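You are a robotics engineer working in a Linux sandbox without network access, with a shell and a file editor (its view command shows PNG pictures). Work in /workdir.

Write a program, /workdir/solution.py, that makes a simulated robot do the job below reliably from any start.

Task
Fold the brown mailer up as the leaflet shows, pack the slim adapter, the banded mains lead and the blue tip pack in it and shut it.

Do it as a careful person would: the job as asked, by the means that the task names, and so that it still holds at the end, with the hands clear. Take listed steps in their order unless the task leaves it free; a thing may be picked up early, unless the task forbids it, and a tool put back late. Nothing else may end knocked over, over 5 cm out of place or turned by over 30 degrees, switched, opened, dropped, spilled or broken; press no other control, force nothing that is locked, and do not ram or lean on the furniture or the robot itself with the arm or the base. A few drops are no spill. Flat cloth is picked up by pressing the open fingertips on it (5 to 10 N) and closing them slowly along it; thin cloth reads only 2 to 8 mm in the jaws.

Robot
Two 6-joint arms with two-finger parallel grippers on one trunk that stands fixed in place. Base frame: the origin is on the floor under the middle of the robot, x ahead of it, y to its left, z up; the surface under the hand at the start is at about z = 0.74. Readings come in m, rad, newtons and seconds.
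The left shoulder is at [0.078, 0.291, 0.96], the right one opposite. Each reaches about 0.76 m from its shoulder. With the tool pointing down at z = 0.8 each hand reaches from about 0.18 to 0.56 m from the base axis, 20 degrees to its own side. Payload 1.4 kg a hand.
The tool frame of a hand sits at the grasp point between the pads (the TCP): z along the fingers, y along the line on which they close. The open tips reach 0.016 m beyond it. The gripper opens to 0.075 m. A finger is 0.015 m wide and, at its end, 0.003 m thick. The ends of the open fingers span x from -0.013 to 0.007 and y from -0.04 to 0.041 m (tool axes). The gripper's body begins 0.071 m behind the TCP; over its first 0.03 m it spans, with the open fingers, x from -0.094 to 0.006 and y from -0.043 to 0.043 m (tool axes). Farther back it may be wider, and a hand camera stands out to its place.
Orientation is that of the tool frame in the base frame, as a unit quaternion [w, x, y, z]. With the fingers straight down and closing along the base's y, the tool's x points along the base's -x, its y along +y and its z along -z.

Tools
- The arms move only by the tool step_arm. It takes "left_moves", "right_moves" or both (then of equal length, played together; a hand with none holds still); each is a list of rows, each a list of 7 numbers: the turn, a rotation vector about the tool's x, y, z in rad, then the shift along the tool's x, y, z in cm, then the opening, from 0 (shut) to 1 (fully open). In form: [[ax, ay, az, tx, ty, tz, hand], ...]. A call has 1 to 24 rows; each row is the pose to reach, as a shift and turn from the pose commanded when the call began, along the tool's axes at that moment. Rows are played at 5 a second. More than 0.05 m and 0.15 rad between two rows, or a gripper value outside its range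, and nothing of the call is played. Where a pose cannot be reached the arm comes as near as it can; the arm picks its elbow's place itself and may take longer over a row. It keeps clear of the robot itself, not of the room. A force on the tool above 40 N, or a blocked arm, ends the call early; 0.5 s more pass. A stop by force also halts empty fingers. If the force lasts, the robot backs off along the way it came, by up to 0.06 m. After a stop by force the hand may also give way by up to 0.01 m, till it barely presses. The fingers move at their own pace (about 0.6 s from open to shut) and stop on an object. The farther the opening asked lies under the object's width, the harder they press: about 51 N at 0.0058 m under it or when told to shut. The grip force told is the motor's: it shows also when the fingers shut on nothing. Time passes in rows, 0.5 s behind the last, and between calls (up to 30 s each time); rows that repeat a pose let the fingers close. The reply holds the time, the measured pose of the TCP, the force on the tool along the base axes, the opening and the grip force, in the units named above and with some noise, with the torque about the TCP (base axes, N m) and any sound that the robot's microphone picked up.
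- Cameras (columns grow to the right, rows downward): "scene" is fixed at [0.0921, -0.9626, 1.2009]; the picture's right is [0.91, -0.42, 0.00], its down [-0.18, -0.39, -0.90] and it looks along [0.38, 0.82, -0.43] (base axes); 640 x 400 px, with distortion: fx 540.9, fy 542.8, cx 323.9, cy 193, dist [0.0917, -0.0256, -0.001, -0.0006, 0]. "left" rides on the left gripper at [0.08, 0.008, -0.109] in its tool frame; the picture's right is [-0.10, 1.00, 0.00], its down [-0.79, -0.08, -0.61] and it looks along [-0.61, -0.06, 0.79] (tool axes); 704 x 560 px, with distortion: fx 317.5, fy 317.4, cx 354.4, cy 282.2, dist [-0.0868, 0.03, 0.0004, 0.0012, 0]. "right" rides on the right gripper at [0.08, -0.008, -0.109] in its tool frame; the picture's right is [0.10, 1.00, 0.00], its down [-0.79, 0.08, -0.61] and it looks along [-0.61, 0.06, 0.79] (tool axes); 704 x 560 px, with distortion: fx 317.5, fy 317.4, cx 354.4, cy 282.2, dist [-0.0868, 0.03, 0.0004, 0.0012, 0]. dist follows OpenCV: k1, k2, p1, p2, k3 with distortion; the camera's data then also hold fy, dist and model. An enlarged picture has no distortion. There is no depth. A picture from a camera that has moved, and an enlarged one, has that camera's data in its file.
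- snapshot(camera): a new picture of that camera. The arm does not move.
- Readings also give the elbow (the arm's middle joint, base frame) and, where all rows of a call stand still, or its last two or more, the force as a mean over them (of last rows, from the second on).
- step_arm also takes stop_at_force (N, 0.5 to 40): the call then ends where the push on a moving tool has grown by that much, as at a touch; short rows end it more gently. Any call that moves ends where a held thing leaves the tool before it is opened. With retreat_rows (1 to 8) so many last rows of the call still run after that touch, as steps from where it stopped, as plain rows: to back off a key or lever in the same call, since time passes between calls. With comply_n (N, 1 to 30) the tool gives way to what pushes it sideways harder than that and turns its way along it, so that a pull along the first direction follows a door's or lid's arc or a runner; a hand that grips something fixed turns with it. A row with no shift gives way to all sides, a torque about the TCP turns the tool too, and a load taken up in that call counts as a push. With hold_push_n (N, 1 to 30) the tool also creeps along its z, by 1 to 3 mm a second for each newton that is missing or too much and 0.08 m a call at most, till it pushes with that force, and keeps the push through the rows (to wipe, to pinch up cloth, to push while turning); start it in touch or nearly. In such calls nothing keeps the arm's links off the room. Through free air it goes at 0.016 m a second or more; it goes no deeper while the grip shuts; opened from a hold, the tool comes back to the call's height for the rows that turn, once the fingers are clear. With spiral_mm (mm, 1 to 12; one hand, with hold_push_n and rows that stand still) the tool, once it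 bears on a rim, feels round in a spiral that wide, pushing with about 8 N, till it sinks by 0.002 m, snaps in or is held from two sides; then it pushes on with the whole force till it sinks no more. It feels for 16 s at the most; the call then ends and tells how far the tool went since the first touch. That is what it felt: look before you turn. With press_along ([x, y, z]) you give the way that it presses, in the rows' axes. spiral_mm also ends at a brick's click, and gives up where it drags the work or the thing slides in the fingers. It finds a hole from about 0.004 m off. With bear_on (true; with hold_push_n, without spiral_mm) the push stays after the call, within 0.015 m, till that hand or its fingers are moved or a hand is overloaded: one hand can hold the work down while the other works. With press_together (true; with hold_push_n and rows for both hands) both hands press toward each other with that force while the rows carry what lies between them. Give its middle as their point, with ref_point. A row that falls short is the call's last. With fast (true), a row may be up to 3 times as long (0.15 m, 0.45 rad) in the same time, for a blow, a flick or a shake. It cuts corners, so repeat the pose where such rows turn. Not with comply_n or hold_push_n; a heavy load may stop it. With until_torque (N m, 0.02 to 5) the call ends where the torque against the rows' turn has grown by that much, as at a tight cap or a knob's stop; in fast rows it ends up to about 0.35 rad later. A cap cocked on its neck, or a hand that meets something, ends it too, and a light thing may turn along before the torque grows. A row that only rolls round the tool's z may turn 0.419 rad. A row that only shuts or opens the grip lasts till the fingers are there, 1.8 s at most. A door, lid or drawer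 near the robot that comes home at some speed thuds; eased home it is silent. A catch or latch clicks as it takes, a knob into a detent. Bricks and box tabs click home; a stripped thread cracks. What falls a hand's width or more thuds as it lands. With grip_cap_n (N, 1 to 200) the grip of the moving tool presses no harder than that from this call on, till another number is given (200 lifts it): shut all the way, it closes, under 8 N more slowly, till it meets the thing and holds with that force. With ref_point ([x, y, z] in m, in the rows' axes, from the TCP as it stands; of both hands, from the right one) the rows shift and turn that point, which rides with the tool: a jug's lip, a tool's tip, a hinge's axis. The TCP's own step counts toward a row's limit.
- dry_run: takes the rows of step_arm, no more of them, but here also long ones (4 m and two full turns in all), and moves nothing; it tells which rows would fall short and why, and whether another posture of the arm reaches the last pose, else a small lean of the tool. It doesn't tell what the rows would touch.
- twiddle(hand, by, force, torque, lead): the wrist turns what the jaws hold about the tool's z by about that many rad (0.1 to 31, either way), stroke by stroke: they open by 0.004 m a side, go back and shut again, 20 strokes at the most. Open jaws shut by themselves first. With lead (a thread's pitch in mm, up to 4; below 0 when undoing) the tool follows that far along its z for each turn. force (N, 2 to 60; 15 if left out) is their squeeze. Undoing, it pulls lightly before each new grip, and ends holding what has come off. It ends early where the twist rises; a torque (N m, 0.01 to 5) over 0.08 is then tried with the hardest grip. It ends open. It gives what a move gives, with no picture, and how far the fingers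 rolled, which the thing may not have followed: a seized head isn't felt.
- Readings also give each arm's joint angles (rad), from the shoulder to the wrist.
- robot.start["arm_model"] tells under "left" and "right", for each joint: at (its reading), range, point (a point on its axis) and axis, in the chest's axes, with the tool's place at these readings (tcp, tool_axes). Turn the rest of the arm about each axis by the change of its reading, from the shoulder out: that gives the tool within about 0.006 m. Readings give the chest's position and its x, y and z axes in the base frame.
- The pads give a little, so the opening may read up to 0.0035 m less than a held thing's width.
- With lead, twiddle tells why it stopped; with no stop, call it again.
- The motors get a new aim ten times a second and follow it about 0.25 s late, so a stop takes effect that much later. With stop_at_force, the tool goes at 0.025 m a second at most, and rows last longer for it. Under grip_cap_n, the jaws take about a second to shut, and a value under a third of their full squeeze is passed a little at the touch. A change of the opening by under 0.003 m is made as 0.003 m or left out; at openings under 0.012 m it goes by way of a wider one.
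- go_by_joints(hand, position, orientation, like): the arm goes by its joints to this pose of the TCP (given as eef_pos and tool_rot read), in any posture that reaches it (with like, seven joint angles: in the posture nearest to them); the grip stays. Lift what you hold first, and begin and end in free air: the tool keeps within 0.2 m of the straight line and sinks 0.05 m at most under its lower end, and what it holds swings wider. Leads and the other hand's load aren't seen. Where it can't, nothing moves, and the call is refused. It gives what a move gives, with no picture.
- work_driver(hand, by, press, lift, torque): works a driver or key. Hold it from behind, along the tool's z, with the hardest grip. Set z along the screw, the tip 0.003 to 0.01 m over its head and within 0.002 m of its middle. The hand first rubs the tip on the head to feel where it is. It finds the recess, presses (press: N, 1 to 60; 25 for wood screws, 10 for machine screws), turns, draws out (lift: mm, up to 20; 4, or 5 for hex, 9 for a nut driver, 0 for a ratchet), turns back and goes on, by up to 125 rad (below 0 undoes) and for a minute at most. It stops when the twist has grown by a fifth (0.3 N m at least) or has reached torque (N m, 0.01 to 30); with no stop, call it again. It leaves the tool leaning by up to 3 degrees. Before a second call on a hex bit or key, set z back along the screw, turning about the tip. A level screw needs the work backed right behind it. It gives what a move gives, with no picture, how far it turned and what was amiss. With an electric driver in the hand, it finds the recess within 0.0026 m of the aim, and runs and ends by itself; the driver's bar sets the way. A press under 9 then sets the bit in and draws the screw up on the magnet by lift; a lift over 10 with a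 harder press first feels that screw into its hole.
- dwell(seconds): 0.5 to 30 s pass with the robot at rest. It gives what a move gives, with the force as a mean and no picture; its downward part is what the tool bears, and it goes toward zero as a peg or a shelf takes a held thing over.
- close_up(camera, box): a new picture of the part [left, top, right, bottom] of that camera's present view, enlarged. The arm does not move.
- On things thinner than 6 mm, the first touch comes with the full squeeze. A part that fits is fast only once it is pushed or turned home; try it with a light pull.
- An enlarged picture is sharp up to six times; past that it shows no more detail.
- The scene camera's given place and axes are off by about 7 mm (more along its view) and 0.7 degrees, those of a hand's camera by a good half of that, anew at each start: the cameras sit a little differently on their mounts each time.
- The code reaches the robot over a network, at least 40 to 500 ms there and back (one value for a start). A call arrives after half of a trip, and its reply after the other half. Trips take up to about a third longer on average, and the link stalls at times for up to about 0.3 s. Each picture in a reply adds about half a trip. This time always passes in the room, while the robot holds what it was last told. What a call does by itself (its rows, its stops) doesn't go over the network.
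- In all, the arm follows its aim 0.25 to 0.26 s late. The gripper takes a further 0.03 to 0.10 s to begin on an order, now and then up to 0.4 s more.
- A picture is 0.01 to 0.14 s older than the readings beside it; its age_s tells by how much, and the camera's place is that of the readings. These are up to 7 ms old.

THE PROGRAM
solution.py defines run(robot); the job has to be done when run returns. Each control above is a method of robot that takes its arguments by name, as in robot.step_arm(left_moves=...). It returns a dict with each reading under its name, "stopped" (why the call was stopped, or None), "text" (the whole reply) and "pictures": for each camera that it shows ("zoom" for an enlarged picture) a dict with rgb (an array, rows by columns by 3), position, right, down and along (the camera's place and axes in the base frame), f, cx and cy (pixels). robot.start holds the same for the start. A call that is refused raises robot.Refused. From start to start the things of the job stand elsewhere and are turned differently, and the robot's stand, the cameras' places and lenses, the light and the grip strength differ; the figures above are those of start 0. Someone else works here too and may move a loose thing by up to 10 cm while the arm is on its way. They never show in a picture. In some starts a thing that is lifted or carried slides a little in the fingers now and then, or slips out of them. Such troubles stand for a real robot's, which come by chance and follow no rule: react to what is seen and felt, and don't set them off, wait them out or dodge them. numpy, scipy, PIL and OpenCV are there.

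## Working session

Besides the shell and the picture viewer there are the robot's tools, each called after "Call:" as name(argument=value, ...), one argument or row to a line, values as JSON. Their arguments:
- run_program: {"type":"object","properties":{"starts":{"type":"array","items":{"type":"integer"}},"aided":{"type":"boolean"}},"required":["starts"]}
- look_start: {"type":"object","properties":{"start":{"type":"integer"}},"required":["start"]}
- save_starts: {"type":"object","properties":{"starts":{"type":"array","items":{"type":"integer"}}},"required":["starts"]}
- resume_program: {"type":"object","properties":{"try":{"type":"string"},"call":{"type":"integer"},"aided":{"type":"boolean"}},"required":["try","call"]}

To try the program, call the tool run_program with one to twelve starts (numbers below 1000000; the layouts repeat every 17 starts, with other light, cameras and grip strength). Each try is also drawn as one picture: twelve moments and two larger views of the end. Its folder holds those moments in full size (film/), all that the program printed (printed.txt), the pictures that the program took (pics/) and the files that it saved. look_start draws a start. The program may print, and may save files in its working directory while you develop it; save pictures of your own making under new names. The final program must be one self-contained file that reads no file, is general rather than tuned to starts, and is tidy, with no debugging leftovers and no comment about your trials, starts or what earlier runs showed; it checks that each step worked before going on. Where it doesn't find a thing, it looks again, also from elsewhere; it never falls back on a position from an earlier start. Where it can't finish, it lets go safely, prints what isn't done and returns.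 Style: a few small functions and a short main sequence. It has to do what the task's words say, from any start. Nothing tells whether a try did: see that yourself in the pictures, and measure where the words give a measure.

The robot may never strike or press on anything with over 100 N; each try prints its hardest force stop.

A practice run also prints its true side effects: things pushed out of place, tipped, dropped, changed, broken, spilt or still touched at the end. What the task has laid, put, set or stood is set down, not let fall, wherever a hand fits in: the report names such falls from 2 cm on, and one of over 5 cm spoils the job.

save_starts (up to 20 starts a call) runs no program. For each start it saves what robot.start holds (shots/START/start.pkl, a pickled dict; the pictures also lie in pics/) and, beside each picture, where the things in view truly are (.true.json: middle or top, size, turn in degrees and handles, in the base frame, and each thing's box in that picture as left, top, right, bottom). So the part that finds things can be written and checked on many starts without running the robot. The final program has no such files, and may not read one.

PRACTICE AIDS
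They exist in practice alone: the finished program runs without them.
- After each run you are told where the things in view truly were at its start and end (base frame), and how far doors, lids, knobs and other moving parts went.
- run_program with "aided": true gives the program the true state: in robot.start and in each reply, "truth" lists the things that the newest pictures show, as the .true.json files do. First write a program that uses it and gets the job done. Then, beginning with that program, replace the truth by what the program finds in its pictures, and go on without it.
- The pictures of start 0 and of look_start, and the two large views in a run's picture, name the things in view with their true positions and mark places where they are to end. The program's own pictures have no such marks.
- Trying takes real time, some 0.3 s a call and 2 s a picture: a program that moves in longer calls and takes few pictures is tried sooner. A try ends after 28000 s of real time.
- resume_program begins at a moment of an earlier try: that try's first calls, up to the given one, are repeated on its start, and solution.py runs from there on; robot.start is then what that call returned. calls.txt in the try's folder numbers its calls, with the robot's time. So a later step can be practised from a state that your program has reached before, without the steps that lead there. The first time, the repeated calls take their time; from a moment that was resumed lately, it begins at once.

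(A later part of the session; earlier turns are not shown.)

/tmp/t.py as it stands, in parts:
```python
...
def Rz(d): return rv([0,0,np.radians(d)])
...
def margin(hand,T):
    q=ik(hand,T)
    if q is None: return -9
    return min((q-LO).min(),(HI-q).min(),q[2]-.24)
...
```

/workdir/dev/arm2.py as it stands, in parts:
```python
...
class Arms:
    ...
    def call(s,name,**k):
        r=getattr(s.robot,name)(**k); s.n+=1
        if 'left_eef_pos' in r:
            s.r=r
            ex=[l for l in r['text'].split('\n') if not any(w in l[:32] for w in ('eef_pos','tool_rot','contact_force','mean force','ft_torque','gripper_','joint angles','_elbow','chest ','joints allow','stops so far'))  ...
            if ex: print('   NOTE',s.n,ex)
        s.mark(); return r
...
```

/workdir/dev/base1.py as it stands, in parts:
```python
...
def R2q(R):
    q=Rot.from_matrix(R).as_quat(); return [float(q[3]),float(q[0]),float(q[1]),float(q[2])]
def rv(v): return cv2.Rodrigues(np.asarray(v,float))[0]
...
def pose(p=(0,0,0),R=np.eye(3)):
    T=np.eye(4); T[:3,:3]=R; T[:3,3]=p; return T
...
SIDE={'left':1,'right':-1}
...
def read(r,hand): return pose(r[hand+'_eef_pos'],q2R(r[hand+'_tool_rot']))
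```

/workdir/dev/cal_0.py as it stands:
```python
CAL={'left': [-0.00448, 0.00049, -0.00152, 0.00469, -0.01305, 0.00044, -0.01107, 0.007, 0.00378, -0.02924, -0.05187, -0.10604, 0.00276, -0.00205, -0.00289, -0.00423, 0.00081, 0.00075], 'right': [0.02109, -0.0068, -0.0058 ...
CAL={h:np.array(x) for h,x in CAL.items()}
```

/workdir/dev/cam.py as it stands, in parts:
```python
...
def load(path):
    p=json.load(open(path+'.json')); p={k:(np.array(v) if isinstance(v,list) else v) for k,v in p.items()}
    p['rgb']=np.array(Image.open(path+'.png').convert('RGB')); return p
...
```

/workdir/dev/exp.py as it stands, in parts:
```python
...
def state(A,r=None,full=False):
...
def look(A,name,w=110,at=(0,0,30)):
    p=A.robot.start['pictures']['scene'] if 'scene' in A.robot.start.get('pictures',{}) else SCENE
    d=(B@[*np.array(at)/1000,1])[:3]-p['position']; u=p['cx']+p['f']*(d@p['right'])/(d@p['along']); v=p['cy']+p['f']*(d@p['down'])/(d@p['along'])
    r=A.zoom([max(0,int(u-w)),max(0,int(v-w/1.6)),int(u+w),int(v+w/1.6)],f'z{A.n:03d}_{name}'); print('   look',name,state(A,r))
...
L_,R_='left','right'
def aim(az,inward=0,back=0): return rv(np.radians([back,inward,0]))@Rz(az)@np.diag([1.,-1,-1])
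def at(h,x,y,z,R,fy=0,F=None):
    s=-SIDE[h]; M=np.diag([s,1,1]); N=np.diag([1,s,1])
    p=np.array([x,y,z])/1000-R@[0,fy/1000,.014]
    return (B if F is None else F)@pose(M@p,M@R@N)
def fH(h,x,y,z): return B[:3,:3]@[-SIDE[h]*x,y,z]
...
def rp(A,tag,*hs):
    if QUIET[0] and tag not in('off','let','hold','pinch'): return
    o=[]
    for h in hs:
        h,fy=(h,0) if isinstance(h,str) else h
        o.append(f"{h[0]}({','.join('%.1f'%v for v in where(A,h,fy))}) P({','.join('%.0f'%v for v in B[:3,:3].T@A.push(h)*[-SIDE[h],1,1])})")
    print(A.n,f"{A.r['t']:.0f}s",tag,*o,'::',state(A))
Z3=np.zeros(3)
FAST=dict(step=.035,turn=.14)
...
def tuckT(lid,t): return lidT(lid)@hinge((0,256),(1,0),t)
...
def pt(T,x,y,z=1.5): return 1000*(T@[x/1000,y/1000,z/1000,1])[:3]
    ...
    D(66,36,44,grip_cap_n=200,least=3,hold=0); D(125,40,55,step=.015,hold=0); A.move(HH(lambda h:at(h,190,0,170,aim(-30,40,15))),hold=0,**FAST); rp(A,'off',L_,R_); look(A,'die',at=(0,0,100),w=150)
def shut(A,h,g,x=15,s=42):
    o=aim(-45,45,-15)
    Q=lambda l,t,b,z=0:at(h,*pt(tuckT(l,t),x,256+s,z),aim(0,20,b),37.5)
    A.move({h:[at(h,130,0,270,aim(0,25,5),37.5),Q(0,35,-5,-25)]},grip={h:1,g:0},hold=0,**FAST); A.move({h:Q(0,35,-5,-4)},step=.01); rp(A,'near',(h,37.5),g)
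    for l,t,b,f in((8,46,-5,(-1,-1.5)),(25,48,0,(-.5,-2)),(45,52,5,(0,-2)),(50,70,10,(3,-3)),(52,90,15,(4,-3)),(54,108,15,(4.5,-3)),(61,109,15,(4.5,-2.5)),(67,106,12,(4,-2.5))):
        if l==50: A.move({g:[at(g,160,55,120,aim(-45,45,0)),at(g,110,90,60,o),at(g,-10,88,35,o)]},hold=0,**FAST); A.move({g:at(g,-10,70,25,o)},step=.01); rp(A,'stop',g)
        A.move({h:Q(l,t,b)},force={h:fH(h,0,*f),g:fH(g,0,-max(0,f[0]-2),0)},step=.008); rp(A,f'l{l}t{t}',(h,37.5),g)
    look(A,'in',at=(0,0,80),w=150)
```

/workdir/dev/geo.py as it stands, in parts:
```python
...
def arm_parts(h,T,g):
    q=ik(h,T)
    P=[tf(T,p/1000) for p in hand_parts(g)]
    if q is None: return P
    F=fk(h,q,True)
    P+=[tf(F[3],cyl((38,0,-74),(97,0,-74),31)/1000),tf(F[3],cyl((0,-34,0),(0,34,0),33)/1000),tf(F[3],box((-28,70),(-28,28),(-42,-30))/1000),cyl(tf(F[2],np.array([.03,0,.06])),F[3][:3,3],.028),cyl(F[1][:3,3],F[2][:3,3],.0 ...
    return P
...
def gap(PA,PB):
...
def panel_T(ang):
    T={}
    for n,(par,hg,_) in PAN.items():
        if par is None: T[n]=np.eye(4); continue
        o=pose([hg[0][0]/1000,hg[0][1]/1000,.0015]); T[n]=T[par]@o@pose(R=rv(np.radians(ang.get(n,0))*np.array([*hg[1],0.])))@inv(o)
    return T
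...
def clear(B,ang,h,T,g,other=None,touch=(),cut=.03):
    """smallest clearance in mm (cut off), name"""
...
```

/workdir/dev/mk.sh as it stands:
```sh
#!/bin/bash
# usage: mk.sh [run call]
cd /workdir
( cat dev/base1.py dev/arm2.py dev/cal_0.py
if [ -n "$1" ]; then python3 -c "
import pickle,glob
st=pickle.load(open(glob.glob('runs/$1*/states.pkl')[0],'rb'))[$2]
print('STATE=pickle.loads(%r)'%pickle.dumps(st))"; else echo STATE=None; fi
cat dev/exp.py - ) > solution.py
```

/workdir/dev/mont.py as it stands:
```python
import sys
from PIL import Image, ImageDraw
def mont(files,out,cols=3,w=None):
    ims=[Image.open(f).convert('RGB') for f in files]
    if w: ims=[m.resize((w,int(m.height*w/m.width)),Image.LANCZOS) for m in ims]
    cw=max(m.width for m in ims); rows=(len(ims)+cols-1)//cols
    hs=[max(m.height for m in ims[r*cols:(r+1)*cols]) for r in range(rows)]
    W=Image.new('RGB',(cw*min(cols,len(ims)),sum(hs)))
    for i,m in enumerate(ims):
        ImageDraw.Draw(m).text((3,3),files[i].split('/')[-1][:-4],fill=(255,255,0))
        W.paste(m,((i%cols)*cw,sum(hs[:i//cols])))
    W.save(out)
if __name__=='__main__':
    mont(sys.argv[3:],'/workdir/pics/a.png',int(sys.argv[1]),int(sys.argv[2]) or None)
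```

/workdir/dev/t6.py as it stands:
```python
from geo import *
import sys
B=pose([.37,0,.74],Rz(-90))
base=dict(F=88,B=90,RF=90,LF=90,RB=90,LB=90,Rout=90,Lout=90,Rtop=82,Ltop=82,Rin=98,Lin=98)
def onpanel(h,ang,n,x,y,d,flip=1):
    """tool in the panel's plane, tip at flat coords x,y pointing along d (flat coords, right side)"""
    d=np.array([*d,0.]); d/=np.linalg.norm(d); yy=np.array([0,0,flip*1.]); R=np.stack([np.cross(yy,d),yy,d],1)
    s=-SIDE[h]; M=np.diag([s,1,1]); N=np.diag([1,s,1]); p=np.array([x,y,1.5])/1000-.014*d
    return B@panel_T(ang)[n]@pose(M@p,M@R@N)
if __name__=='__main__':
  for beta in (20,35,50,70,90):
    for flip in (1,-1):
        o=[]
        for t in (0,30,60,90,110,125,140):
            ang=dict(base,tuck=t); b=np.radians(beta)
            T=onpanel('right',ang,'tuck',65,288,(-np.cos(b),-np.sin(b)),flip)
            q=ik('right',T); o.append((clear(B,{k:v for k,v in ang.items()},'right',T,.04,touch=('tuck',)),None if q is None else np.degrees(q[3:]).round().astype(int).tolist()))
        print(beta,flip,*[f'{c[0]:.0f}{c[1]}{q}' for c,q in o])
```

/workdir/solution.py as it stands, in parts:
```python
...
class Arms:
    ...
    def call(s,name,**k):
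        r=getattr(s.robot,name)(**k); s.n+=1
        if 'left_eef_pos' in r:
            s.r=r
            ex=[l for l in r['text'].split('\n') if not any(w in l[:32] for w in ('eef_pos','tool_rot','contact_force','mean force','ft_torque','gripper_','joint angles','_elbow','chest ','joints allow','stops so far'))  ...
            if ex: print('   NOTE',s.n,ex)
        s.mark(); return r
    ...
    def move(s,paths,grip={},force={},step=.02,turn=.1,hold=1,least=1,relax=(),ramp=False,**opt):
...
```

Call:
resume_program(
  try="072_start0",
  call=299,
  aided=true,
)

```text
start 0: the program crashed; ended at 587 s after 0 calls; force stops 0; side effects: none; picture: runs/073_start0/film.png
truly, at the start (base frame, m): brown mailer middle [0.366, -0.027, 0.741], turned -78.0 degrees; slim adapter middle [0.411, 0.278, 0.753], turned -7.0 degrees; brown mailer inside top [0.37, -0.026, 0.743], turned -78.0 degrees; banded mains lead middle [0.544, 0.354, 0.749], turned -165.0 degrees; blue tip pack middle [0.369, -0.336, 0.749], turned -59.0 degrees; brown mailer right front ear middle [0.299, -0.173, 0.741], turned to -0.0 degrees (shut 90.0, open 0.0); brown mailer right outer wall middle [0.395, -0.161, 0.741], turned to 0.0 degrees (shut 90.0, open 0.0); brown mailer front wall middle [0.27, -0.047, 0.741], turned to 0.0 degrees (shut 90.0, open 0.0); brown mailer left inner wall middle [0.321, 0.18, 0.741], turned to 0.0 degrees (shut 90.0, open 0.0); brown mailer left wall top middle [0.328, 0.144, 0.741], turned to 0.0 degrees (shut 90.0, open 0.0); brown mailer right wall top middle [0.403, -0.197, 0.741], turned to 0.0 degrees (shut 90.0, open 0.0); brown mailer left outer wall middle [0.336, 0.108, 0.741], turned to 0.0 degrees (shut 90.0, open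 0.0); brown mailer left front ear middle [0.244, 0.079, 0.741], turned to -0.0 degrees (shut 90.0, open 0.0); brown mailer right inner wall middle [0.411, -0.233, 0.741], turned to 0.0 degrees (shut 90.0, open 0.0); brown mailer right back ear middle [0.488, -0.132, 0.741], turned to 0.0 degrees (shut 90.0, open 0.0); brown mailer left back ear middle [0.433, 0.12, 0.741], turned to 0.0 degrees (shut 90.0, open 0.0)
truly, at the end (base frame, m): brown mailer middle [0.381, 0.015, 0.741], turned -95.0 degrees; slim adapter middle [0.391, 0.063, 0.756], turned -6.0 degrees; brown mailer inside top [0.385, 0.015, 0.743], turned -95.0 degrees; banded mains lead middle [0.39, 0.012, 0.752], turned -173.0 degrees; blue tip pack middle [0.442, -0.314, 0.749], turned -73.0 degrees; brown mailer left lid wing middle [0.427, 0.101, 0.872], turned to 96.5 degrees (shut 90.0, open 0.0); brown mailer left wall top middle [0.39, 0.115, 0.81], turned to 81.2 degrees (shut 90.0, open 0.0); brown mailer right lid wing middle [0.41, -0.077, 0.872], turned to 97.3 degrees (shut 90.0, open 0.0); brown mailer left outer wall middle [0.39, 0.118, 0.776], turned to 89.7 degrees (shut 90.0, open 0.0); brown mailer left inner wall middle [0.39, 0.111, 0.777], turned to 98.2 degrees (shut 90.0, open 0.0); brown mailer left front ear middle [0.355, 0.118, 0.774], turned to 89.6 degrees (shut 90.0, open 0.0); brown mailer left back ear middle [0.425, 0.112, 0.774], turned to 89.6 degrees (shut 90.0, open 0.0); brown mailer right wall top middle [0.372, -0.084, 0.81], turned to 81.0 degrees (shut 90.0, open 0.0); brown mailer tuck flap middle [0.424, 0.011, 0.959], turned to 35.7 degrees (shut 90.0, open 0.0); brown mailer lid middle [0.444, 0.01, 0.872], turned to 1.4 degrees (shut 90.0, open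 0.0); brown mailer right outer wall middle [0.371, -0.088, 0.776], turned to 89.7 degrees (shut 90.0, open 0.0)
truly, parts that move: brown mailer right front ear turns from 90 (shut) to 0 (open) degrees: -0 at the start, -0 to 89.6 on the way, 89.6 at the end; brown mailer right outer wall turns from 90 (shut) to 0 (open) degrees: 0 at the start, 0 to 89.7 on the way, 89.7 at the end; brown mailer front wall turns from 90 (shut) to 0 (open) degrees: 0 at the start, 0 to 0 on the way, 0 at the end; brown mailer left inner wall turns from 90 (shut) to 0 (open) degrees: 0 at the start, 0 to 98.4 on the way, 98.2 at the end; brown mailer left wall top turns from 90 (shut) to 0 (open) degrees: 0 at the start, 0 to 81.2 on the way, 81.2 at the end; brown mailer right wall top turns from 90 (shut) to 0 (open) degrees: 0 at the start, 0 to 81.1 on the way, 81 at the end; brown mailer left outer wall turns from 90 (shut) to 0 (open) degrees: 0 at the start, 0 to 89.7 on the way, 89.7 at the end; brown mailer left front ear turns from 90 (shut) to 0 (open) degrees: -0 at the start, -0 to 89.6 on the way, 89.6 at the end
   B [0.381, 0.015, 0.741] -95.3
   soft right [0.   0.   0.   0.04 0.   0.  ]
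Traceback (most recent call last):
  File "solution.py", line 194, in run
    sync(A); main(A)
             ~~~~^^^
  File "solution.py", line 408, in main
    h=R_; shut(A,R_,L_)
          ~~~~^^^^^^^^^
  File "solution.py", line 402, in shut
    A.move({h:[at(h,130,0,270,aim(0,25,5),37.5),Q(0,35,-5,-25)]},grip={h:1,g:0},hold=0,**FAST); A.move({h:Q(0,35,-5,-4)},step=.01); rp(A,'near',(h,37.5),g)
    ~~~~~~^^^^^^^^^^^^^^^^^^^^^^^^^^^^^^^^^^^^^^^^^^^^^^^^^^^^^^^^^^^^^^^^^^^^^^^^^^^^^^^^^^^^
  File "solution.py", line 118, in move
    if q is None or (q<LO).any() or (q>HI).any(): raise RuntimeError(f'unreachable {h} {i} {q} {goal[h][:3,3]}')
                                                  ^^^^^^^^^^^^^^^^^^^^^^^^^^^^^^^^^^^^^^^^^^^^^^^^^^^^^^^^^^^^^^
RuntimeError: unreachable right 7 None [ 0.479  -0.0133  0.993 ]
```

```bash
cd /workdir/dev; cat > fake.py <<'EOF'
"""offline reach check: python3 dev/fake.py RUN CALL"""
import sys,pickle,glob,runpy,io,contextlib,os,numpy as np
sys.path.insert(0,'/workdir/dev')
from base1 import *
tr=pickle.load(open(glob.glob(f'/workdir/runs/{sys.argv[1]}*/trace.pkl')[0],'rb'))
r0=[t for t in tr if t[0]<=int(sys.argv[2])][-1]
class Fake:
    Refused=RuntimeError
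    def __init__(s): s.start=dict(r0[2],text='',pictures={}); s.r=dict(s.start); s.cmd=dict(r0[1]); s.n=0
    def step_arm(s,**k):
        for h in SIDE:
            if h+'_moves' in k:
                m=k[h+'_moves'][-1]; s.cmd[h]=s.cmd[h]@pose(np.array(m[3:6])/100,rv(m[:3])); s.n+=len(k[h+'_moves'])
                s.r=dict(s.r,**{h+'_eef_pos':s.cmd[h][:3,3],h+'_tool_rot':R2q(s.cmd[h][:3,:3])})
        return s.r
    def __getattr__(s,n): return lambda **k:dict(s.r,pictures={c:{'rgb':np.zeros((4,4,3),np.uint8)} for c in('zoom','left','right','scene')})
os.makedirs('/tmp/fk',exist_ok=True); os.chdir('/tmp/fk'); o=io.StringIO()
try:
    with contextlib.redirect_stdout(o): runpy.run_path('/workdir/solution.py')['run'](Fake())
    print('fake ok')
except Exception as e:
    import traceback; print(traceback.format_exc()[-700:]); print(o.getvalue()[-300:])
print([l for l in o.getvalue().split('\n') if 'soft' in l][:8])
EOF
python3 - <<'EOF'
s=open('exp.py').read()
j=s.index('def shut')
s=s[:j]+'''def shut(A,h,g,x=15,s=42):
    o=aim(-45,45,-15)
    Q=lambda l,t,b,w,z=0:at(h,*pt(tuckT(l,t),x,256+s,z),aim(0,20,b),37.5*w)
    A.move({h:[at(h,130,0,265,aim(0,25,18)),Q(0,35,16,0,-22)]},grip={h:0,g:0},hold=0,**FAST); A.move({h:Q(0,35,16,0,-5)},step=.01); rp(A,'near',h,g)
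    for l,t,b,w,f in((8,46,12,0,(-1,-1.5)),(25,48,10,0,(-.5,-2)),(45,52,10,1,(0,-2)),(50,70,10,1,(3,-3)),(52,90,15,1,(4,-3)),(54,108,15,1,(4.5,-3)),(61,109,15,1,(4.5,-2.5)),(67,106,12,1,(4,-2.5))):
        if l==50: A.move({g:[at(g,160,55,120,aim(-45,45,0)),at(g,110,90,60,o),at(g,-10,88,35,o)]},hold=0,**FAST); A.move({g:at(g,-10,70,25,o)},step=.01); rp(A,'stop',g)
        A.move({h:Q(l,t,b,w)},grip={h:w},ramp=True,force={h:fH(h,0,*f),g:fH(g,0,-max(0,f[0]-2),0)},step=.008); rp(A,f'l{l}t{t}',(h,37.5*w),g)
    look(A,'in',at=(0,0,80),w=150)
'''
open('exp.py','w').write(s)
EOF
./mk.sh 072 299 <<'EOF'
def main(A):
    h=R_; shut(A,R_,L_)
    A.move({h:at(h,15,-80,110,aim(0,20,12),37.5)},force={h:Z3,L_:Z3},step=.01); rp(A,'let',h)
    A.move({h:at(h,15,-75,160,aim(0,20,12),37.5)},step=.02); A.move({h:at(h,15,-40,150,aim(0,20,10))},grip={h:0},hold=3); rp(A,'over',h)
    for y,z in((-40,105),(-45,85),(-48,72)):
        A.move({h:at(h,15,y,z,aim(0,20,10))},force={h:[0,0,-4]},step=.01); rp(A,'press',h)
    A.move({},force={h:[0,0,-10]},least=3); rp(A,'press',h)
    A.move({h:at(h,15,-48,110,aim(0,20,10))},force={h:Z3},step=.01); rp(A,'up',h); look(A,'shut',at=(0,0,60),w=120); A.call('dwell',seconds=5);  look(A,'shut',at=(0,0,60),w=120); print(state(A,full=True))
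EOF
python3 fake.py 072 299
```

```text
_; shut(A,R_,L_)
          ~~~~^^^^^^^^^
  File "/workdir/solution.py", line 404, in shut
    if l==50: A.move({g:[at(g,160,55,120,aim(-45,45,0)),at(g,110,90,60,o),at(g,-10,88,35,o)]},hold=0,**FAST); A.move({g:at(g,-10,70,25,o)},step=.01); rp(A,'stop',g)
              ~~~~~~^^^^^^^^^^^^^^^^^^^^^^^^^^^^^^^^^^^^^^^^^^^^^^^^^^^^^^^^^^^^^^^^^^^^^^^^^^^^^^^^^^^^^^^^
  File "/workdir/solution.py", line 118, in move
    if q is None or (q<LO).any() or (q>HI).any(): raise RuntimeError(f'unreachable {h} {i} {q} {goal[h][:3,3]}')
                                                  ^^^^^^^^^^^^^^^^^^^^^^^^^^^^^^^^^^^^^^^^^^^^^^^^^^^^^^^^^^^^^^
RuntimeError: unreachable left 6 None [0.4849 0.1257 0.8095]

,217.7) P(0,1,-1) l(198.1,7.6,173.4) P(-1,-0,-1) :: box 0,0,1 y-95 t0
   NOTE 303 ['']
303 587s l25t48 r(15.1,-40.2,193.5) P(0,1,-1) l(198.1,7.6,173.4) P(-1,-0,-1) :: box 0,0,1 y-95 t0
   NOTE 304 ['']
304 587s l45t52 r(17.5,-76.3,136.6) P(1,-0,2) l(198.1,7.6,173.4) P(-1,-0,-1) :: box 0,0,1 y-95 t0

[]
```

```bash
cd /workdir/dev; cat > t8.py <<'EOF'
from t6 import *
B=pose([.385,0,.74],Rz(-90))
R_,L_='right','left'
def P(ang,n,x,y,z): return (panel_T(ang)[n]@[x/1000,y/1000,z/1000,1])[:3]*1000
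def reach(h,T):
    for k in range(0,80,5):
        if margin(h,pose([k/1000,0,0])@T)<.06: return k
    return 80
ang=dict(base,tuck=100,Rwing=95,Lwing=95,lid=45); p=P(ang,'tuck',15,298,0); oth=arm_parts(R_,at(B,R_,*p,aim(0,20,15),37.5),1)
res=[]
for az in (-90,-70,-50,-30,0):
 for i in (25,35,45,55):
  for b in (-15,-10,-5):
    T=at(B,L_,0,68,25,aim(az,i,b)); c=clear(B,ang,L_,T,0,oth,touch=('B',)); r=min(reach(L_,T),reach(L_,at(B,L_,70,80,70,aim(az,i,b))))
    if c[0]>1: res.append((r,c,az,i,b,round(gap(arm_parts(L_,T,0),oth)[0]*1000)))
for r in sorted(res,reverse=True)[:25]: print(r)
EOF
python3 t8.py
```

```text
(75, (np.float64(2.1), 'Lout'), -90, 55, -5, 81)
(70, (np.float64(1.1), 'lid'), -70, 45, -5, 63)
(55, (np.float64(4.1), 'B'), -90, 55, -10, 86)
(55, (np.float64(3.4), 'lid'), -70, 55, -10, 81)
(55, (np.float64(1.3), 'lid'), -50, 45, -10, 67)
(50, (np.float64(3.5), 'B'), -70, 45, -10, 67)
(45, (np.float64(1.6), 'B'), 0, 35, -15, 28)
(40, (np.float64(3.2), 'lid'), -50, 55, -15, 85)
(40, (np.float64(1.4), 'lid'), -50, 35, -10, 54)
(40, (np.float64(1.4), 'B'), -30, 45, -15, 64)
(35, (np.float64(5.2), 'B'), -90, 55, -15, 91)
(35, (np.float64(4.9), 'B'), -70, 55, -15, 86)
(30, (np.float64(3.9), 'B'), -50, 45, -15, 72)
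(25, (np.float64(5.1), 'B'), -70, 45, -15, 72)
(25, (np.float64(3.1), 'lid'), -30, 35, -15, 55)
(25, (np.float64(2.6), 'B'), 0, 25, -15, 25)
(20, (np.float64(4.2), 'lid'), -50, 35, -15, 59)
(20, (np.float64(1.7), 'lid'), -50, 25, -10, 41)
(20, (np.float64(1.7), 'lid'), -90, 35, -15, 70)
(15, (np.float64(1.8), 'Lwing'), -70, 35, -15, 61)
```

```bash
cd /workdir/dev; sed -i 's/o=aim(-45,45,-15)/o=aim(-75,52,-12)/; s/\[at(g,160,55,120,aim(-45,45,0)),at(g,110,90,60,o),at(g,-10,88,35,o)\]/[at(g,160,55,125,aim(-60,45,5)),at(g,100,84,85,aim(-75,52,-5)),at(g,-5,84,35,o)]/; s/at(g,-10,70,25,o)/at(g,-5,69,25,o)/' exp.py
sed -i "s/if ex: print('   NOTE'/if any(ex): print('   NOTE'/" arm2.py
sed -n '/^def main/,$p' ../solution.py > /tmp/main.py; ./mk.sh 072 299 < /tmp/main.py; python3 fake.py 072 299
```

```text
fake ok
[]
```

Call:
resume_program(
  try="072_start0",
  call=299,
  aided=true,
)

```text
start 0: the program ran to its end; ended at 634 s after 24 calls; force stops 0; side effects: sample box back is still touched; sample box flap is still touched; picture: runs/074_start0/film.png
truly, at the start (base frame, m): brown mailer middle [0.366, -0.027, 0.741], turned -78.0 degrees; slim adapter middle [0.411, 0.278, 0.753], turned -7.0 degrees; brown mailer inside top [0.37, -0.026, 0.743], turned -78.0 degrees; banded mains lead middle [0.544, 0.354, 0.749], turned -165.0 degrees; blue tip pack middle [0.369, -0.336, 0.749], turned -59.0 degrees; brown mailer right front ear middle [0.299, -0.173, 0.741], turned to -0.0 degrees (shut 90.0, open 0.0); brown mailer right outer wall middle [0.395, -0.161, 0.741], turned to 0.0 degrees (shut 90.0, open 0.0); brown mailer front wall middle [0.27, -0.047, 0.741], turned to 0.0 degrees (shut 90.0, open 0.0); brown mailer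 left inner wall middle [0.321, 0.18, 0.741], turned to 0.0 degrees (shut 90.0, open 0.0); brown mailer left wall top middle [0.328, 0.144, 0.741], turned to 0.0 degrees (shut 90.0, open 0.0); brown mailer right wall top middle [0.403, -0.197, 0.741], turned to 0.0 degrees (shut 90.0, open 0.0); brown mailer left outer wall middle [0.336, 0.108, 0.741], turned to 0.0 degrees (shut 90.0, open 0.0); brown mailer left front ear middle [0.244, 0.079, 0.741], turned to -0.0 degrees (shut 90.0, open 0.0); brown mailer right inner wall middle [0.411, -0.233, 0.741], turned to 0.0 degrees (shut 90.0, open 0.0); brown mailer right back ear middle [0.488, -0.132, 0.741], turned to 0.0 degrees (shut 90.0, open 0.0); brown mailer left back ear middle [0.433, 0.12, 0.741], turned to 0.0 degrees (shut 90.0, open 0.0)
truly, at the end (base frame, m): brown mailer middle [0.382, 0.015, 0.741], turned -94.0 degrees; slim adapter middle [0.393, 0.063, 0.756], turned -5.0 degrees; banded mains lead middle [0.392, 0.012, 0.752], turned -172.0 degrees; blue tip pack middle [0.442, -0.314, 0.749], turned -73.0 degrees; brown mailer back wall middle [0.446, 0.011, 0.776], turned to 89.9 degrees (shut 90.0, open 0.0); brown mailer tuck flap middle [0.328, 0.02, 0.853], turned to 94.0 degrees (shut 90.0, open 0.0); brown mailer lid middle [0.395, 0.014, 0.844], turned to 56.0 degrees (shut 90.0, open 0.0); brown mailer front wall middle [0.319, 0.02, 0.775], turned to 90.7 degrees (shut 90.0, open 0.0); brown mailer right lid wing middle [0.373, -0.073, 0.824], turned to 96.9 degrees (shut 90.0, open 0.0); brown mailer right back ear middle [0.41, -0.087, 0.774], turned to 89.6 degrees (shut 90.0, open 0.0); brown mailer right wall top middle [0.375, -0.084, 0.81], turned to 80.9 degrees (shut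 90.0, open 0.0); brown mailer left inner wall middle [0.39, 0.112, 0.777], turned to 97.8 degrees (shut 90.0, open 0.0); brown mailer right front ear middle [0.34, -0.082, 0.774], turned to 89.6 degrees (shut 90.0, open 0.0); brown mailer right inner wall middle [0.375, -0.081, 0.777], turned to 98.4 degrees (shut 90.0, open 0.0); brown mailer left outer wall middle [0.39, 0.119, 0.776], turned to 89.7 degrees (shut 90.0, open 0.0); brown mailer left lid wing middle [0.387, 0.105, 0.824], turned to 96.3 degrees (shut 90.0, open 0.0)
truly, parts that move: brown mailer right front ear turns from 90 (shut) to 0 (open) degrees: -0 at the start, -0 to 89.6 on the way, 89.6 at the end; brown mailer right outer wall turns from 90 (shut) to 0 (open) degrees: 0 at the start, 0 to 89.7 on the way, 89.7 at the end; brown mailer front wall turns from 90 (shut) to 0 (open) degrees: 0 at the start, 0 to 90.9 on the way, 90.7 at the end; brown mailer left inner wall turns from 90 (shut) to 0 (open) degrees: 0 at the start, 0 to 98.2 on the way, 97.8 at the end; brown mailer left wall top turns from 90 (shut) to 0 (open) degrees: 0 at the start, 0 to 81.5 on the way, 81.5 at the end; brown mailer right wall top turns from 90 (shut) to 0 (open) degrees: 0 at the start, 0 to 81 on the way, 80.9 at the end; brown mailer left outer wall turns from 90 (shut) to 0 (open) degrees: 0 at the start, 0 to 89.7 on the way, 89.7 at the end; brown mailer left front ear turns from 90 (shut) to 0 (open) degrees: -0 at the start, -0 to 89.6 on the way, 89.6 at the end
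   B [0.381, 0.015, 0.741] -95.3
301 591s near r(13.2,45.3,229.6) P(0,0,1) l(195.0,6.4,169.3) P(0,-0,1) :: box 0,0,1 y-95 t0 | tuckflap 36 | lid 2 | Lwing 96 | Rwing 97 | Ltop 81 | Lout 90 | Lin 98 | LBear 90 | LFear 90 | Rtop 81 | B 90
302 593s l8t46 r(14.5,12.5,213.6) P(0,-2,0) l(195.1,6.3,169.3) P(0,-0,0) :: box 0,0,1 y-95 t0 | tuckflap 40 | lid 12 | B 91
303 595s l25t48 r(14.7,-28.3,189.9) P(0,-1,0) l(195.1,6.1,169.2) P(0,-0,0) :: box 0,0,1 y-95 t0 | tuckflap 44 | lid 29 | F 90
304 598s l45t52 r(15.5,-73.7,151.6) P(-1,2,-4) l(195.3,6.1,169.2) P(0,-0,0) :: box 0,0,1 y-95 t0 | tuckflap 55 | lid 44 | RFear 90 | Rin 98 | Rout 90
306 602s stop l(-6.6,70.1,23.9) P(-0,-0,0) :: box 0,-2,1 y-96 t0 | RBear 90
307 604s l50t70 r(17.3,-74.4,127.3) P(-1,4,-5) l(-6.7,69.7,23.6) P(-0,-1,0) :: box 0,-2,1 y-96 t0 | tuckflap 70 | lid 49
308 606s l52t90 r(17.7,-63.7,108.1) P(1,3,0) l(-6.5,68.8,23.4) P(0,-2,1) :: box 0,-2,1 y-96 t0 | tuckflap 93 | lid 52
309 608s l54t108 r(18.4,-51.3,94.8) P(-0,4,-3) l(-6.6,68.5,23.6) P(0,-3,1) :: box 0,-2,1 y-96 t0 | tuckflap 111 | lid 55
310 609s l61t109 r(17.8,-51.8,86.1) P(-1,5,-3) l(-6.7,68.5,23.7) P(0,-3,1) :: box 0,-2,1 y-96 t0 | lid 59 | tuckflap 114
311 611s l67t106 r(17.2,-50.0,77.0) P(-2,5,-6) l(-6.7,68.9,23.8) P(0,-2,1) :: box 0,-2,1 y-96 t0 | tuckflap 115
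   look in box 0,-2,1 y-96 t0 | lid 60
313 614s let r(14.4,-40.3,118.4) P(1,-1,3) :: box 0,-3,1 y-96 t0 | tuckflap 87 | lid 49
315 617s over r(15.4,-40.1,151.8) P(-2,2,-4) :: box 0,-2,1 y-96 t0 | tuckflap 68 | lid 47
316 619s press r(23.7,-61.7,92.0) P(-1,3,-4) :: box 3,1,1 y-93 t0 | tuckflap 71 | lid 76
317 621s press r(25.0,-65.5,72.8) P(-1,3,-5) :: box 3,1,1 y-93 t0 | lid 83
318 622s press r(27.9,-68.6,59.9) P(-1,3,-5) :: box 3,1,1 y-93 t0 | tuckflap 74 | F 91
319 624s press r(39.5,-75.1,44.9) P(1,2,-4) :: box 3,1,1 y-93 t0 | tuckflap 77
320 626s up r(20.8,-58.5,105.3) P(1,1,4) :: box -0,1,1 y-94 t0 | tuckflap 94 | lid 56
   look shut box -0,1,1 y-94 t0
   look shut box -0,1,1 y-94 t0
box -0,1,1 y-94 t0 | B 90 | tuckflap 94 | lid 56 | F 91 | Rwing 97 | LBear 90 | RBear 90 | Rtop 81 | Lin 98 | RFear 90 | Rin 98
```

```bash
cd /workdir/dev; python3 - <<'EOF'
s=open('exp.py').read()
s=s.replace(",(54,108,15,1,(4.5,-3)),(61,109,15,1,(4.5,-2.5)),(67,106,12,1,(4,-2.5))):",",(54,106,15,1,(4,-3))):")
s=s.replace("    look(A,'in',at=(0,0,80),w=150)\n","    home(A,h,g,x)\n")
s+='''def home(A,h,g,x=15):
    for y,z,b,f in((-53,92,6,(3,-3)),(-54,88,0,(1,-6)),(-62,84,0,(0,-7)),(-80,80,0,(-1,-7)),(-105,76,0,(-1,-7)),(-115,70,0,(0,-10))):
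        A.move({h:at(h,x,y,z,aim(0,20,b),37.5)},force={h:fH(h,0,*f),g:Z3},step=.008); rp(A,f'y{y}z{z}',(h,37.5),(h,-37.5))
    A.move({h:at(h,x,-115,110,aim(0,20,0),37.5)},force={h:Z3},step=.01); rp(A,'up',h)
'''
open('exp.py','w').write(s)
EOF
./mk.sh 074 308 <<'EOF'
def main(A):
    h,g=R_,L_
    A.move({h:at(h,*pt(tuckT(54,106),15,298,0),aim(0,20,15),37.5)},force={h:fH(h,0,4,-3),g:fH(g,0,-2,0)},step=.008); rp(A,'t106',(h,37.5))
    home(A,h,g)
    look(A,'shut',at=(0,0,60),w=100); A.call('dwell',seconds=10);  look(A,'shut',at=(0,0,60),w=100); print(state(A,full=True))
EOF
python3 fake.py 074 308
```

```text
fake ok
[]
```

Call:
resume_program(
  try="074_start0",
  call=308,
  aided=true,
)

```text
start 0: the program ran to its end; ended at 632 s after 11 calls; force stops 0; side effects: none; picture: runs/075_start0/film.png
truly, at the start (base frame, m): brown mailer middle [0.366, -0.027, 0.741], turned -78.0 degrees; slim adapter middle [0.411, 0.278, 0.753], turned -7.0 degrees; brown mailer inside top [0.37, -0.026, 0.743], turned -78.0 degrees; banded mains lead middle [0.544, 0.354, 0.749], turned -165.0 degrees; blue tip pack middle [0.369, -0.336, 0.749], turned -59.0 degrees; brown mailer right front ear middle [0.299, -0.173, 0.741], turned to -0.0 degrees (shut 90.0, open 0.0); brown mailer right outer wall middle [0.395, -0.161, 0.741], turned to 0.0 degrees (shut 90.0, open 0.0); brown mailer front wall middle [0.27, -0.047, 0.741], turned to 0.0 degrees (shut 90.0, open 0.0); brown mailer left inner wall middle [0.321, 0.18, 0.741], turned to 0.0 degrees (shut 90.0, open 0.0); brown mailer left wall top middle [0.328, 0.144, 0.741], turned to 0.0 degrees (shut 90.0, open 0.0); brown mailer right wall top middle [0.403, -0.197, 0.741], turned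 to 0.0 degrees (shut 90.0, open 0.0); brown mailer left outer wall middle [0.336, 0.108, 0.741], turned to 0.0 degrees (shut 90.0, open 0.0); brown mailer left front ear middle [0.244, 0.079, 0.741], turned to -0.0 degrees (shut 90.0, open 0.0); brown mailer right inner wall middle [0.411, -0.233, 0.741], turned to 0.0 degrees (shut 90.0, open 0.0); brown mailer right back ear middle [0.488, -0.132, 0.741], turned to 0.0 degrees (shut 90.0, open 0.0); brown mailer left back ear middle [0.433, 0.12, 0.741], turned to 0.0 degrees (shut 90.0, open 0.0)
truly, at the end (base frame, m): brown mailer middle [0.348, 0.017, 0.741], turned -98.0 degrees; slim adapter middle [0.362, 0.064, 0.756], turned -9.0 degrees; banded mains lead middle [0.357, 0.013, 0.752], turned -177.0 degrees; blue tip pack middle [0.442, -0.314, 0.749], turned -73.0 degrees; brown mailer back wall middle [0.41, 0.008, 0.776], turned to 91.1 degrees (shut 90.0, open 0.0); brown mailer lid middle [0.35, 0.017, 0.827], turned to 72.6 degrees (shut 90.0, open 0.0); brown mailer tuck flap middle [0.289, 0.026, 0.814], turned to 102.2 degrees (shut 90.0, open 0.0); brown mailer right lid wing middle [0.329, -0.07, 0.803], turned to 97.1 degrees (shut 90.0, open 0.0); brown mailer front wall middle [0.284, 0.027, 0.775], turned to 89.5 degrees (shut 90.0, open 0.0); brown mailer right wall top middle [0.333, -0.082, 0.81], turned to 81.0 degrees (shut 90.0, open 0.0); brown mailer right front ear middle [0.298, -0.077, 0.774], turned to 89.6 degrees (shut 90.0, open 0.0); brown mailer right inner wall middle [0.333, -0.078, 0.777], turned to 98.3 degrees (shut 90.0, open 0.0); brown mailer right outer wall middle [0.332, -0.085, 0.776], turned to 89.7 degrees (shut 90.0, open 0.0); brown mailer right back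 ear middle [0.367, -0.087, 0.774], turned to 89.6 degrees (shut 90.0, open 0.0); brown mailer left lid wing middle [0.356, 0.106, 0.803], turned to 96.4 degrees (shut 90.0, open 0.0); brown mailer left inner wall middle [0.362, 0.113, 0.777], turned to 98.1 degrees (shut 90.0, open 0.0)
truly, parts that move: brown mailer right front ear turns from 90 (shut) to 0 (open) degrees: -0 at the start, -0 to 89.6 on the way, 89.6 at the end; brown mailer right outer wall turns from 90 (shut) to 0 (open) degrees: 0 at the start, 0 to 89.7 on the way, 89.7 at the end; brown mailer front wall turns from 90 (shut) to 0 (open) degrees: 0 at the start, 0 to 89.6 on the way, 89.5 at the end; brown mailer left inner wall turns from 90 (shut) to 0 (open) degrees: 0 at the start, 0 to 98.2 on the way, 98.1 at the end; brown mailer left wall top turns from 90 (shut) to 0 (open) degrees: 0 at the start, 0 to 81.2 on the way, 81.2 at the end; brown mailer right wall top turns from 90 (shut) to 0 (open) degrees: 0 at the start, 0 to 81 on the way, 81 at the end; brown mailer left outer wall turns from 90 (shut) to 0 (open) degrees: 0 at the start, 0 to 89.7 on the way, 89.7 at the end; brown mailer left front ear turns from 90 (shut) to 0 (open) degrees: -0 at the start, -0 to 89.6 on the way, 89.6 at the end
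   B [0.379, 0.015, 0.741] -96.0
309 608s t106 r(18.9,-53.7,97.5) P(-0,5,-4) :: box -0,0,1 y-96 t0 | B 91 | tuckflap 106 | lid 54 | Rwing 97 | Rtop 81 | F 90 | LBear 90 | RBear 90 | Rin 98 | Lin 98 | RFear 90
310 609s y-53z92 r(18.3,-50.7,88.7) P(-0,2,-3) r(20.4,23.8,97.0) P(-0,2,-3) :: box -0,0,1 y-96 t0 | lid 57 | tuckflap 112 | Rout 90
311 611s y-54z88 r(17.5,-50.0,90.3) P(-1,1,-8) r(18.1,24.9,92.4) P(-1,1,-8) :: box -0,0,1 y-96 t0 | tuckflap 114
312 612s y-62z84 r(15.8,-55.9,85.3) P(-1,-0,-8) r(15.7,19.1,87.8) P(-1,-0,-8) :: box -0,0,1 y-96 t0 | lid 66 | tuckflap 113
313 614s y-80z80 r(14.7,-58.7,78.7) P(-1,-4,-6) r(14.5,16.0,85.2) P(-1,-4,-6) :: box -0,0,1 y-96 t0 | lid 70
314 616s y-105z76 r(12.8,-79.7,75.1) P(-0,-5,-6) r(13.4,-5.1,82.8) P(-0,-5,-6) :: box -2,-19,1 y-97 t0 | lid 73 | tuckflap 111
315 618s y-115z70 r(13.2,-81.3,69.1) P(-1,-5,-9) r(13.7,-7.1,79.7) P(-1,-5,-9) :: box -2,-19,1 y-97 t0 | lid 76
316 620s up r(17.6,-68.5,109.3) P(1,-2,4) :: box 1,-31,1 y-98 t0 | lid 73 | tuckflap 102
   look shut box 1,-31,1 y-98 t0
   look shut box 1,-31,1 y-98 t0
box 1,-31,1 y-98 t0 | B 91 | lid 73 | tuckflap 102 | Rwing 97 | F 90 | Rtop 81 | LBear 90 | RFear 90 | Rin 98 | Rout 90 | RBear 90
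```

```bash
cd /workdir/dev; ./mk.sh 075 320 <<'EOF'
def main(A):
    h,g=R_,L_
    A.move({h:at(h,25,-30,135,aim(0,20,10)),g:at(g,60,120,90,aim(-75,52,0))},grip={h:0},hold=3); rp(A,'over',h)
    for y,z,f in((-34,98,2),(-38,85,3),(-40,75,4),(-40,70,6),(-40,70,12)):
        A.move({h:at(h,25,y,z,aim(0,20,10))},force={h:[0,0,-f]},step=.008); rp(A,'press',h)
    look(A,'shut',at=(0,0,60),w=100)
    A.move({},force={h:[0,0,-2]},least=3); rp(A,'ease',h)
    A.move({h:at(h,25,-40,120,aim(0,20,10))},force={h:Z3},step=.005); rp(A,'up',h)
    look(A,'shut',at=(0,0,60),w=100); A.call('dwell',seconds=10);  look(A,'shut',at=(0,0,60),w=100); print(state(A,full=True))
EOF
python3 fake.py 075 320
```

```text
Traceback (most recent call last):
  File "/workdir/dev/fake.py", line 19, in <module>
    with contextlib.redirect_stdout(o): runpy.run_path('/workdir/solution.py')['run'](Fake())
                                        ~~~~~~~~~~~~~~~~~~~~~~~~~~~~~~~~~~~~~~~~~~~~~^^^^^^^^
  File "/workdir/solution.py", line 191, in run
    A=Arms(robot,CAL,STATE)
                     ^^^^^
NameError: name 'STATE' is not defined


[]Traceback (most recent call last):
  File "<string>", line 3, in <module>
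    st=pickle.load(open(glob.glob('runs/075*/states.pkl')[0],'rb'))[320]
       ~~~~~~~~~~~~~~~~~~~~~~~~~~~~~~~~~~~~~~~~~~~~~~~~~~~~~~~~~~~~^^^^^
KeyError: 320
```

Call:
resume_program(
  try="075_start0",
  call=320,
  aided=true,
)

```text
refused: call: 1 to 319 in that try
```

```bash
cd /workdir/dev; sed -n '/^def main/,$p' ../solution.py > /tmp/main.py; ./mk.sh 075 316 < /tmp/main.py; python3 fake.py 075 316
```

```text
fake ok
[]
```

Call:
resume_program(
  try="075_start0",
  call=316,
  aided=true,
)

```text
start 0: the program ran to its end; ended at 648 s after 12 calls; force stops 0; side effects: none; picture: runs/076_start0/film.png
truly, at the start (base frame, m): brown mailer middle [0.366, -0.027, 0.741], turned -78.0 degrees; slim adapter middle [0.411, 0.278, 0.753], turned -7.0 degrees; brown mailer inside top [0.37, -0.026, 0.743], turned -78.0 degrees; banded mains lead middle [0.544, 0.354, 0.749], turned -165.0 degrees; blue tip pack middle [0.369, -0.336, 0.749], turned -59.0 degrees; brown mailer right front ear middle [0.299, -0.173, 0.741], turned to -0.0 degrees (shut 90.0, open 0.0); brown mailer right outer wall middle [0.395, -0.161, 0.741], turned to 0.0 degrees (shut 90.0, open 0.0); brown mailer front wall middle [0.27, -0.047, 0.741], turned to 0.0 degrees (shut 90.0, open 0.0); brown mailer left inner wall middle [0.321, 0.18, 0.741], turned to 0.0 degrees (shut 90.0, open 0.0); brown mailer left wall top middle [0.328, 0.144, 0.741], turned to 0.0 degrees (shut 90.0, open 0.0); brown mailer right wall top middle [0.403, -0.197, 0.741], turned to 0.0 degrees (shut 90.0, open 0.0); brown mailer left outer wall middle [0.336, 0.108, 0.741], turned to 0.0 degrees (shut 90.0, open 0.0); brown mailer left front ear middle [0.244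, 0.079, 0.741], turned to -0.0 degrees (shut 90.0, open 0.0); brown mailer right inner wall middle [0.411, -0.233, 0.741], turned to 0.0 degrees (shut 90.0, open 0.0); brown mailer right back ear middle [0.488, -0.132, 0.741], turned to 0.0 degrees (shut 90.0, open 0.0); brown mailer left back ear middle [0.433, 0.12, 0.741], turned to 0.0 degrees (shut 90.0, open 0.0)
truly, at the end (base frame, m): brown mailer middle [0.348, 0.017, 0.741], turned -98.0 degrees; blue tip pack middle [0.442, -0.314, 0.749], turned -73.0 degrees; brown mailer lid middle [0.348, 0.017, 0.807], turned to 91.0 degrees (shut 90.0, open 0.0); brown mailer right wall top middle [0.333, -0.082, 0.81], turned to 81.0 degrees (shut 90.0, open 0.0); brown mailer front wall middle [0.284, 0.027, 0.775], turned to 89.2 degrees (shut 90.0, open 0.0); brown mailer tuck flap middle [0.287, 0.026, 0.774], turned to 88.6 degrees (shut 90.0, open 0.0); brown mailer back wall middle [0.41, 0.008, 0.776], turned to 91.1 degrees (shut 90.0, open 0.0); brown mailer right lid wing middle [0.335, -0.071, 0.782], turned to 97.1 degrees (shut 90.0, open 0.0); brown mailer right front ear middle [0.298, -0.077, 0.775], turned to 89.6 degrees (shut 90.0, open 0.0); brown mailer right inner wall middle [0.333, -0.078, 0.777], turned to 98.3 degrees (shut 90.0, open 0.0); brown mailer left wall top middle [0.363, 0.116, 0.81], turned to 81.2 degrees (shut 90.0, open 0.0); brown mailer right outer wall middle [0.332, -0.085, 0.776], turned to 89.7 degrees (shut 90.0, open 0.0); brown mailer left lid wing middle [0.361, 0.105, 0.782], turned to 96.4 degrees (shut 90.0, open 0.0); brown mailer left inner wall middle [0.362, 0.113, 0.777], turned to 98.1 degrees (shut 90.0, open 0.0); brown mailer left outer wall middle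 [0.363, 0.12, 0.776], turned to 89.7 degrees (shut 90.0, open 0.0); brown mailer left front ear middle [0.327, 0.121, 0.775], turned to 89.6 degrees (shut 90.0, open 0.0)
truly, parts that move: brown mailer right front ear turns from 90 (shut) to 0 (open) degrees: -0 at the start, -0 to 89.6 on the way, 89.6 at the end; brown mailer right outer wall turns from 90 (shut) to 0 (open) degrees: 0 at the start, 0 to 89.7 on the way, 89.7 at the end; brown mailer front wall turns from 90 (shut) to 0 (open) degrees: 0 at the start, 0 to 89.6 on the way, 89.2 at the end; brown mailer left inner wall turns from 90 (shut) to 0 (open) degrees: 0 at the start, 0 to 98.1 on the way, 98.1 at the end; brown mailer left wall top turns from 90 (shut) to 0 (open) degrees: 0 at the start, 0 to 81.2 on the way, 81.2 at the end; brown mailer right wall top turns from 90 (shut) to 0 (open) degrees: 0 at the start, 0 to 81 on the way, 81 at the end; brown mailer left outer wall turns from 90 (shut) to 0 (open) degrees: 0 at the start, 0 to 89.7 on the way, 89.7 at the end; brown mailer left front ear turns from 90 (shut) to 0 (open) degrees: -0 at the start, -0 to 89.6 on the way, 89.6 at the end
   B [0.348, 0.017, 0.741] -98.6
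317 622s over r(24.9,-29.1,133.8) P(0,-1,2) :: box -0,0,1 y-98 t0 | lid 73 | tuckflap 102 | Rwing 97 | Rtop 81 | B 91 | F 90 | Ltop 81 | Lwing 96 | Rin 98 | RFear 90 | Lin 98 | Lout 90
318 624s press r(29.9,-36.2,92.9) P(-1,1,-3) :: box -0,0,1 y-98 t0 | lid 77 | tuckflap 100 | Rout 90
319 626s press r(29.6,-38.7,80.6) P(-1,0,-4) :: box -0,0,1 y-98 t0 | lid 84 | tuckflap 95
320 627s press r(29.5,-39.8,69.4) P(-0,-0,-4) :: box -0,0,1 y-98 t0 | lid 90 | tuckflap 90
321 628s press r(29.6,-40.9,67.1) P(-1,1,-8) :: box -0,0,1 y-98 t0
322 630s press r(29.7,-42.8,66.1) P(-1,1,-13) :: box -0,0,1 y-98 t0
   look shut box -0,0,1 y-98 t0
324 632s ease r(29.8,-39.5,67.7) P(-2,1,-5) :: box -0,0,1 y-98 t0
325 636s up r(27.1,-37.0,116.9) P(2,-2,5) :: box -0,0,1 y-98 t0
   look shut box -0,0,1 y-98 t0
   look shut box -0,0,1 y-98 t0
box -0,0,1 y-98 t0 | lid 91 | Rtop 81 | F 89 | tuckflap 89 | B 91 | Rwing 97 | RFear 90 | Rin 98 | Ltop 81 | Rout 90 | Lwing 96 | Lin 98
```

```bash
cd /workdir; ls runs/076_start0; python3 dev/mont.py 2 640 runs/076_start0/z32[36]_shut.png runs/072_start0/z288_die.png runs/072_start0/z292_die.png
```

```text
calls.txt
film
film.png
log.pkl
pics
printed.txt
solution.py
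states.pkl
trace.pkl
z322_shut.png
z325_shut.png
z327_shut.pngTraceback (most recent call last):
  File "/workdir/dev/mont.py", line 14, in <module>
    mont(sys.argv[3:],'/workdir/pics/a.png',int(sys.argv[1]),int(sys.argv[2]) or None)
    ~~~~^^^^^^^^^^^^^^^^^^^^^^^^^^^^^^^^^^^^^^^^^^^^^^^^^^^^^^^^^^^^^^^^^^^^^^^^^^^^^^
  File "/workdir/dev/mont.py", line 4, in mont
    ims=[Image.open(f).convert('RGB') for f in files]
         ~~~~~~~~~~^^^
    fp = builtins.open(filename, "rb")
FileNotFoundError: [Errno 2] No such file or directory: 'runs/076_start0/z32[36]_shut.png'
```

View /workdir/pics/a.png

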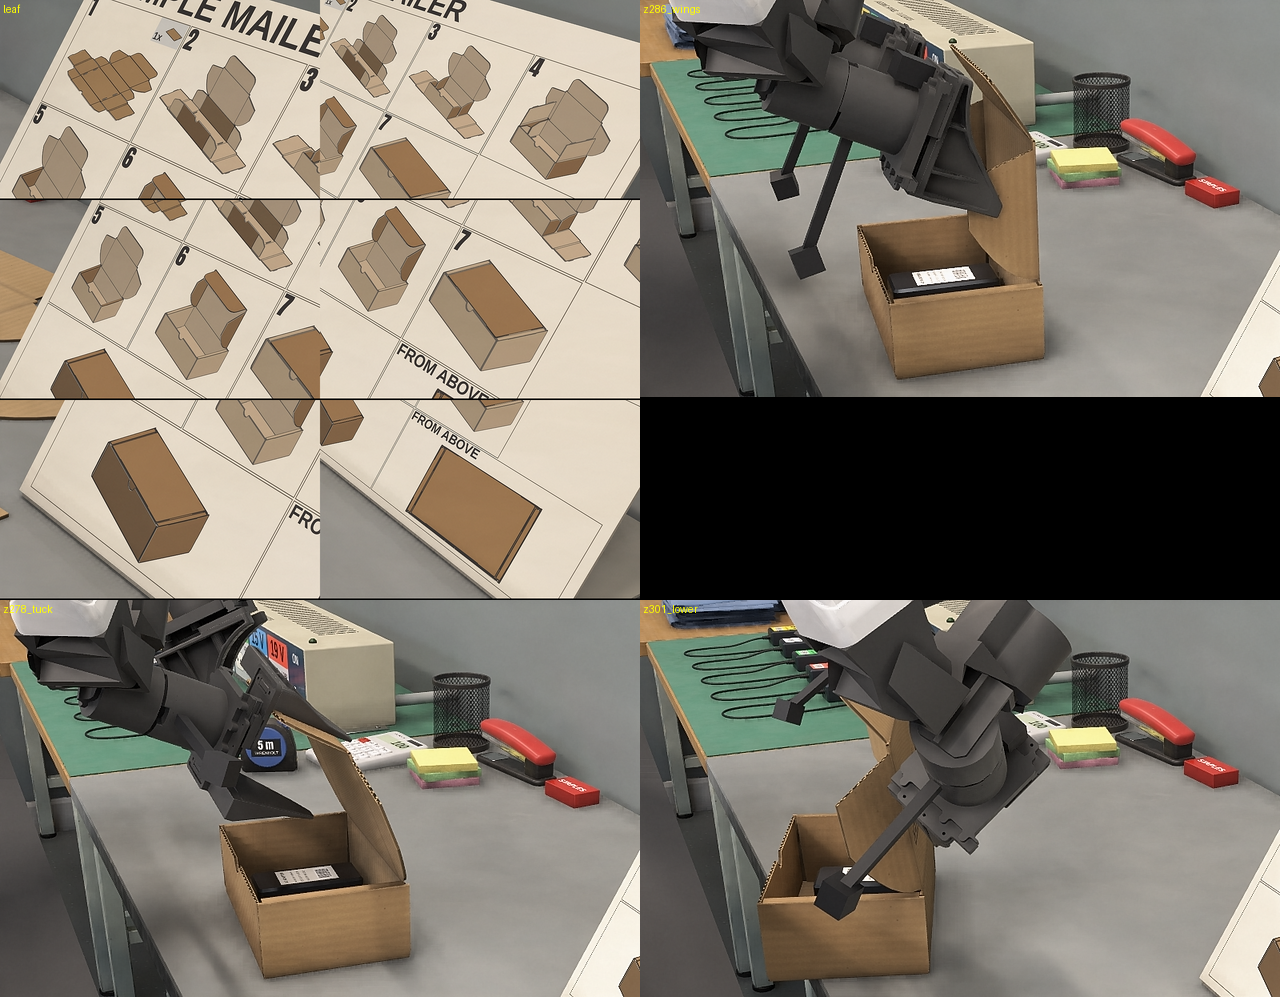

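```bash
cd /workdir; python3 dev/mont.py 3 430 runs/072_start0/z*_die.png runs/076_start0/z327_shut.png
```

```text
(no output)
```

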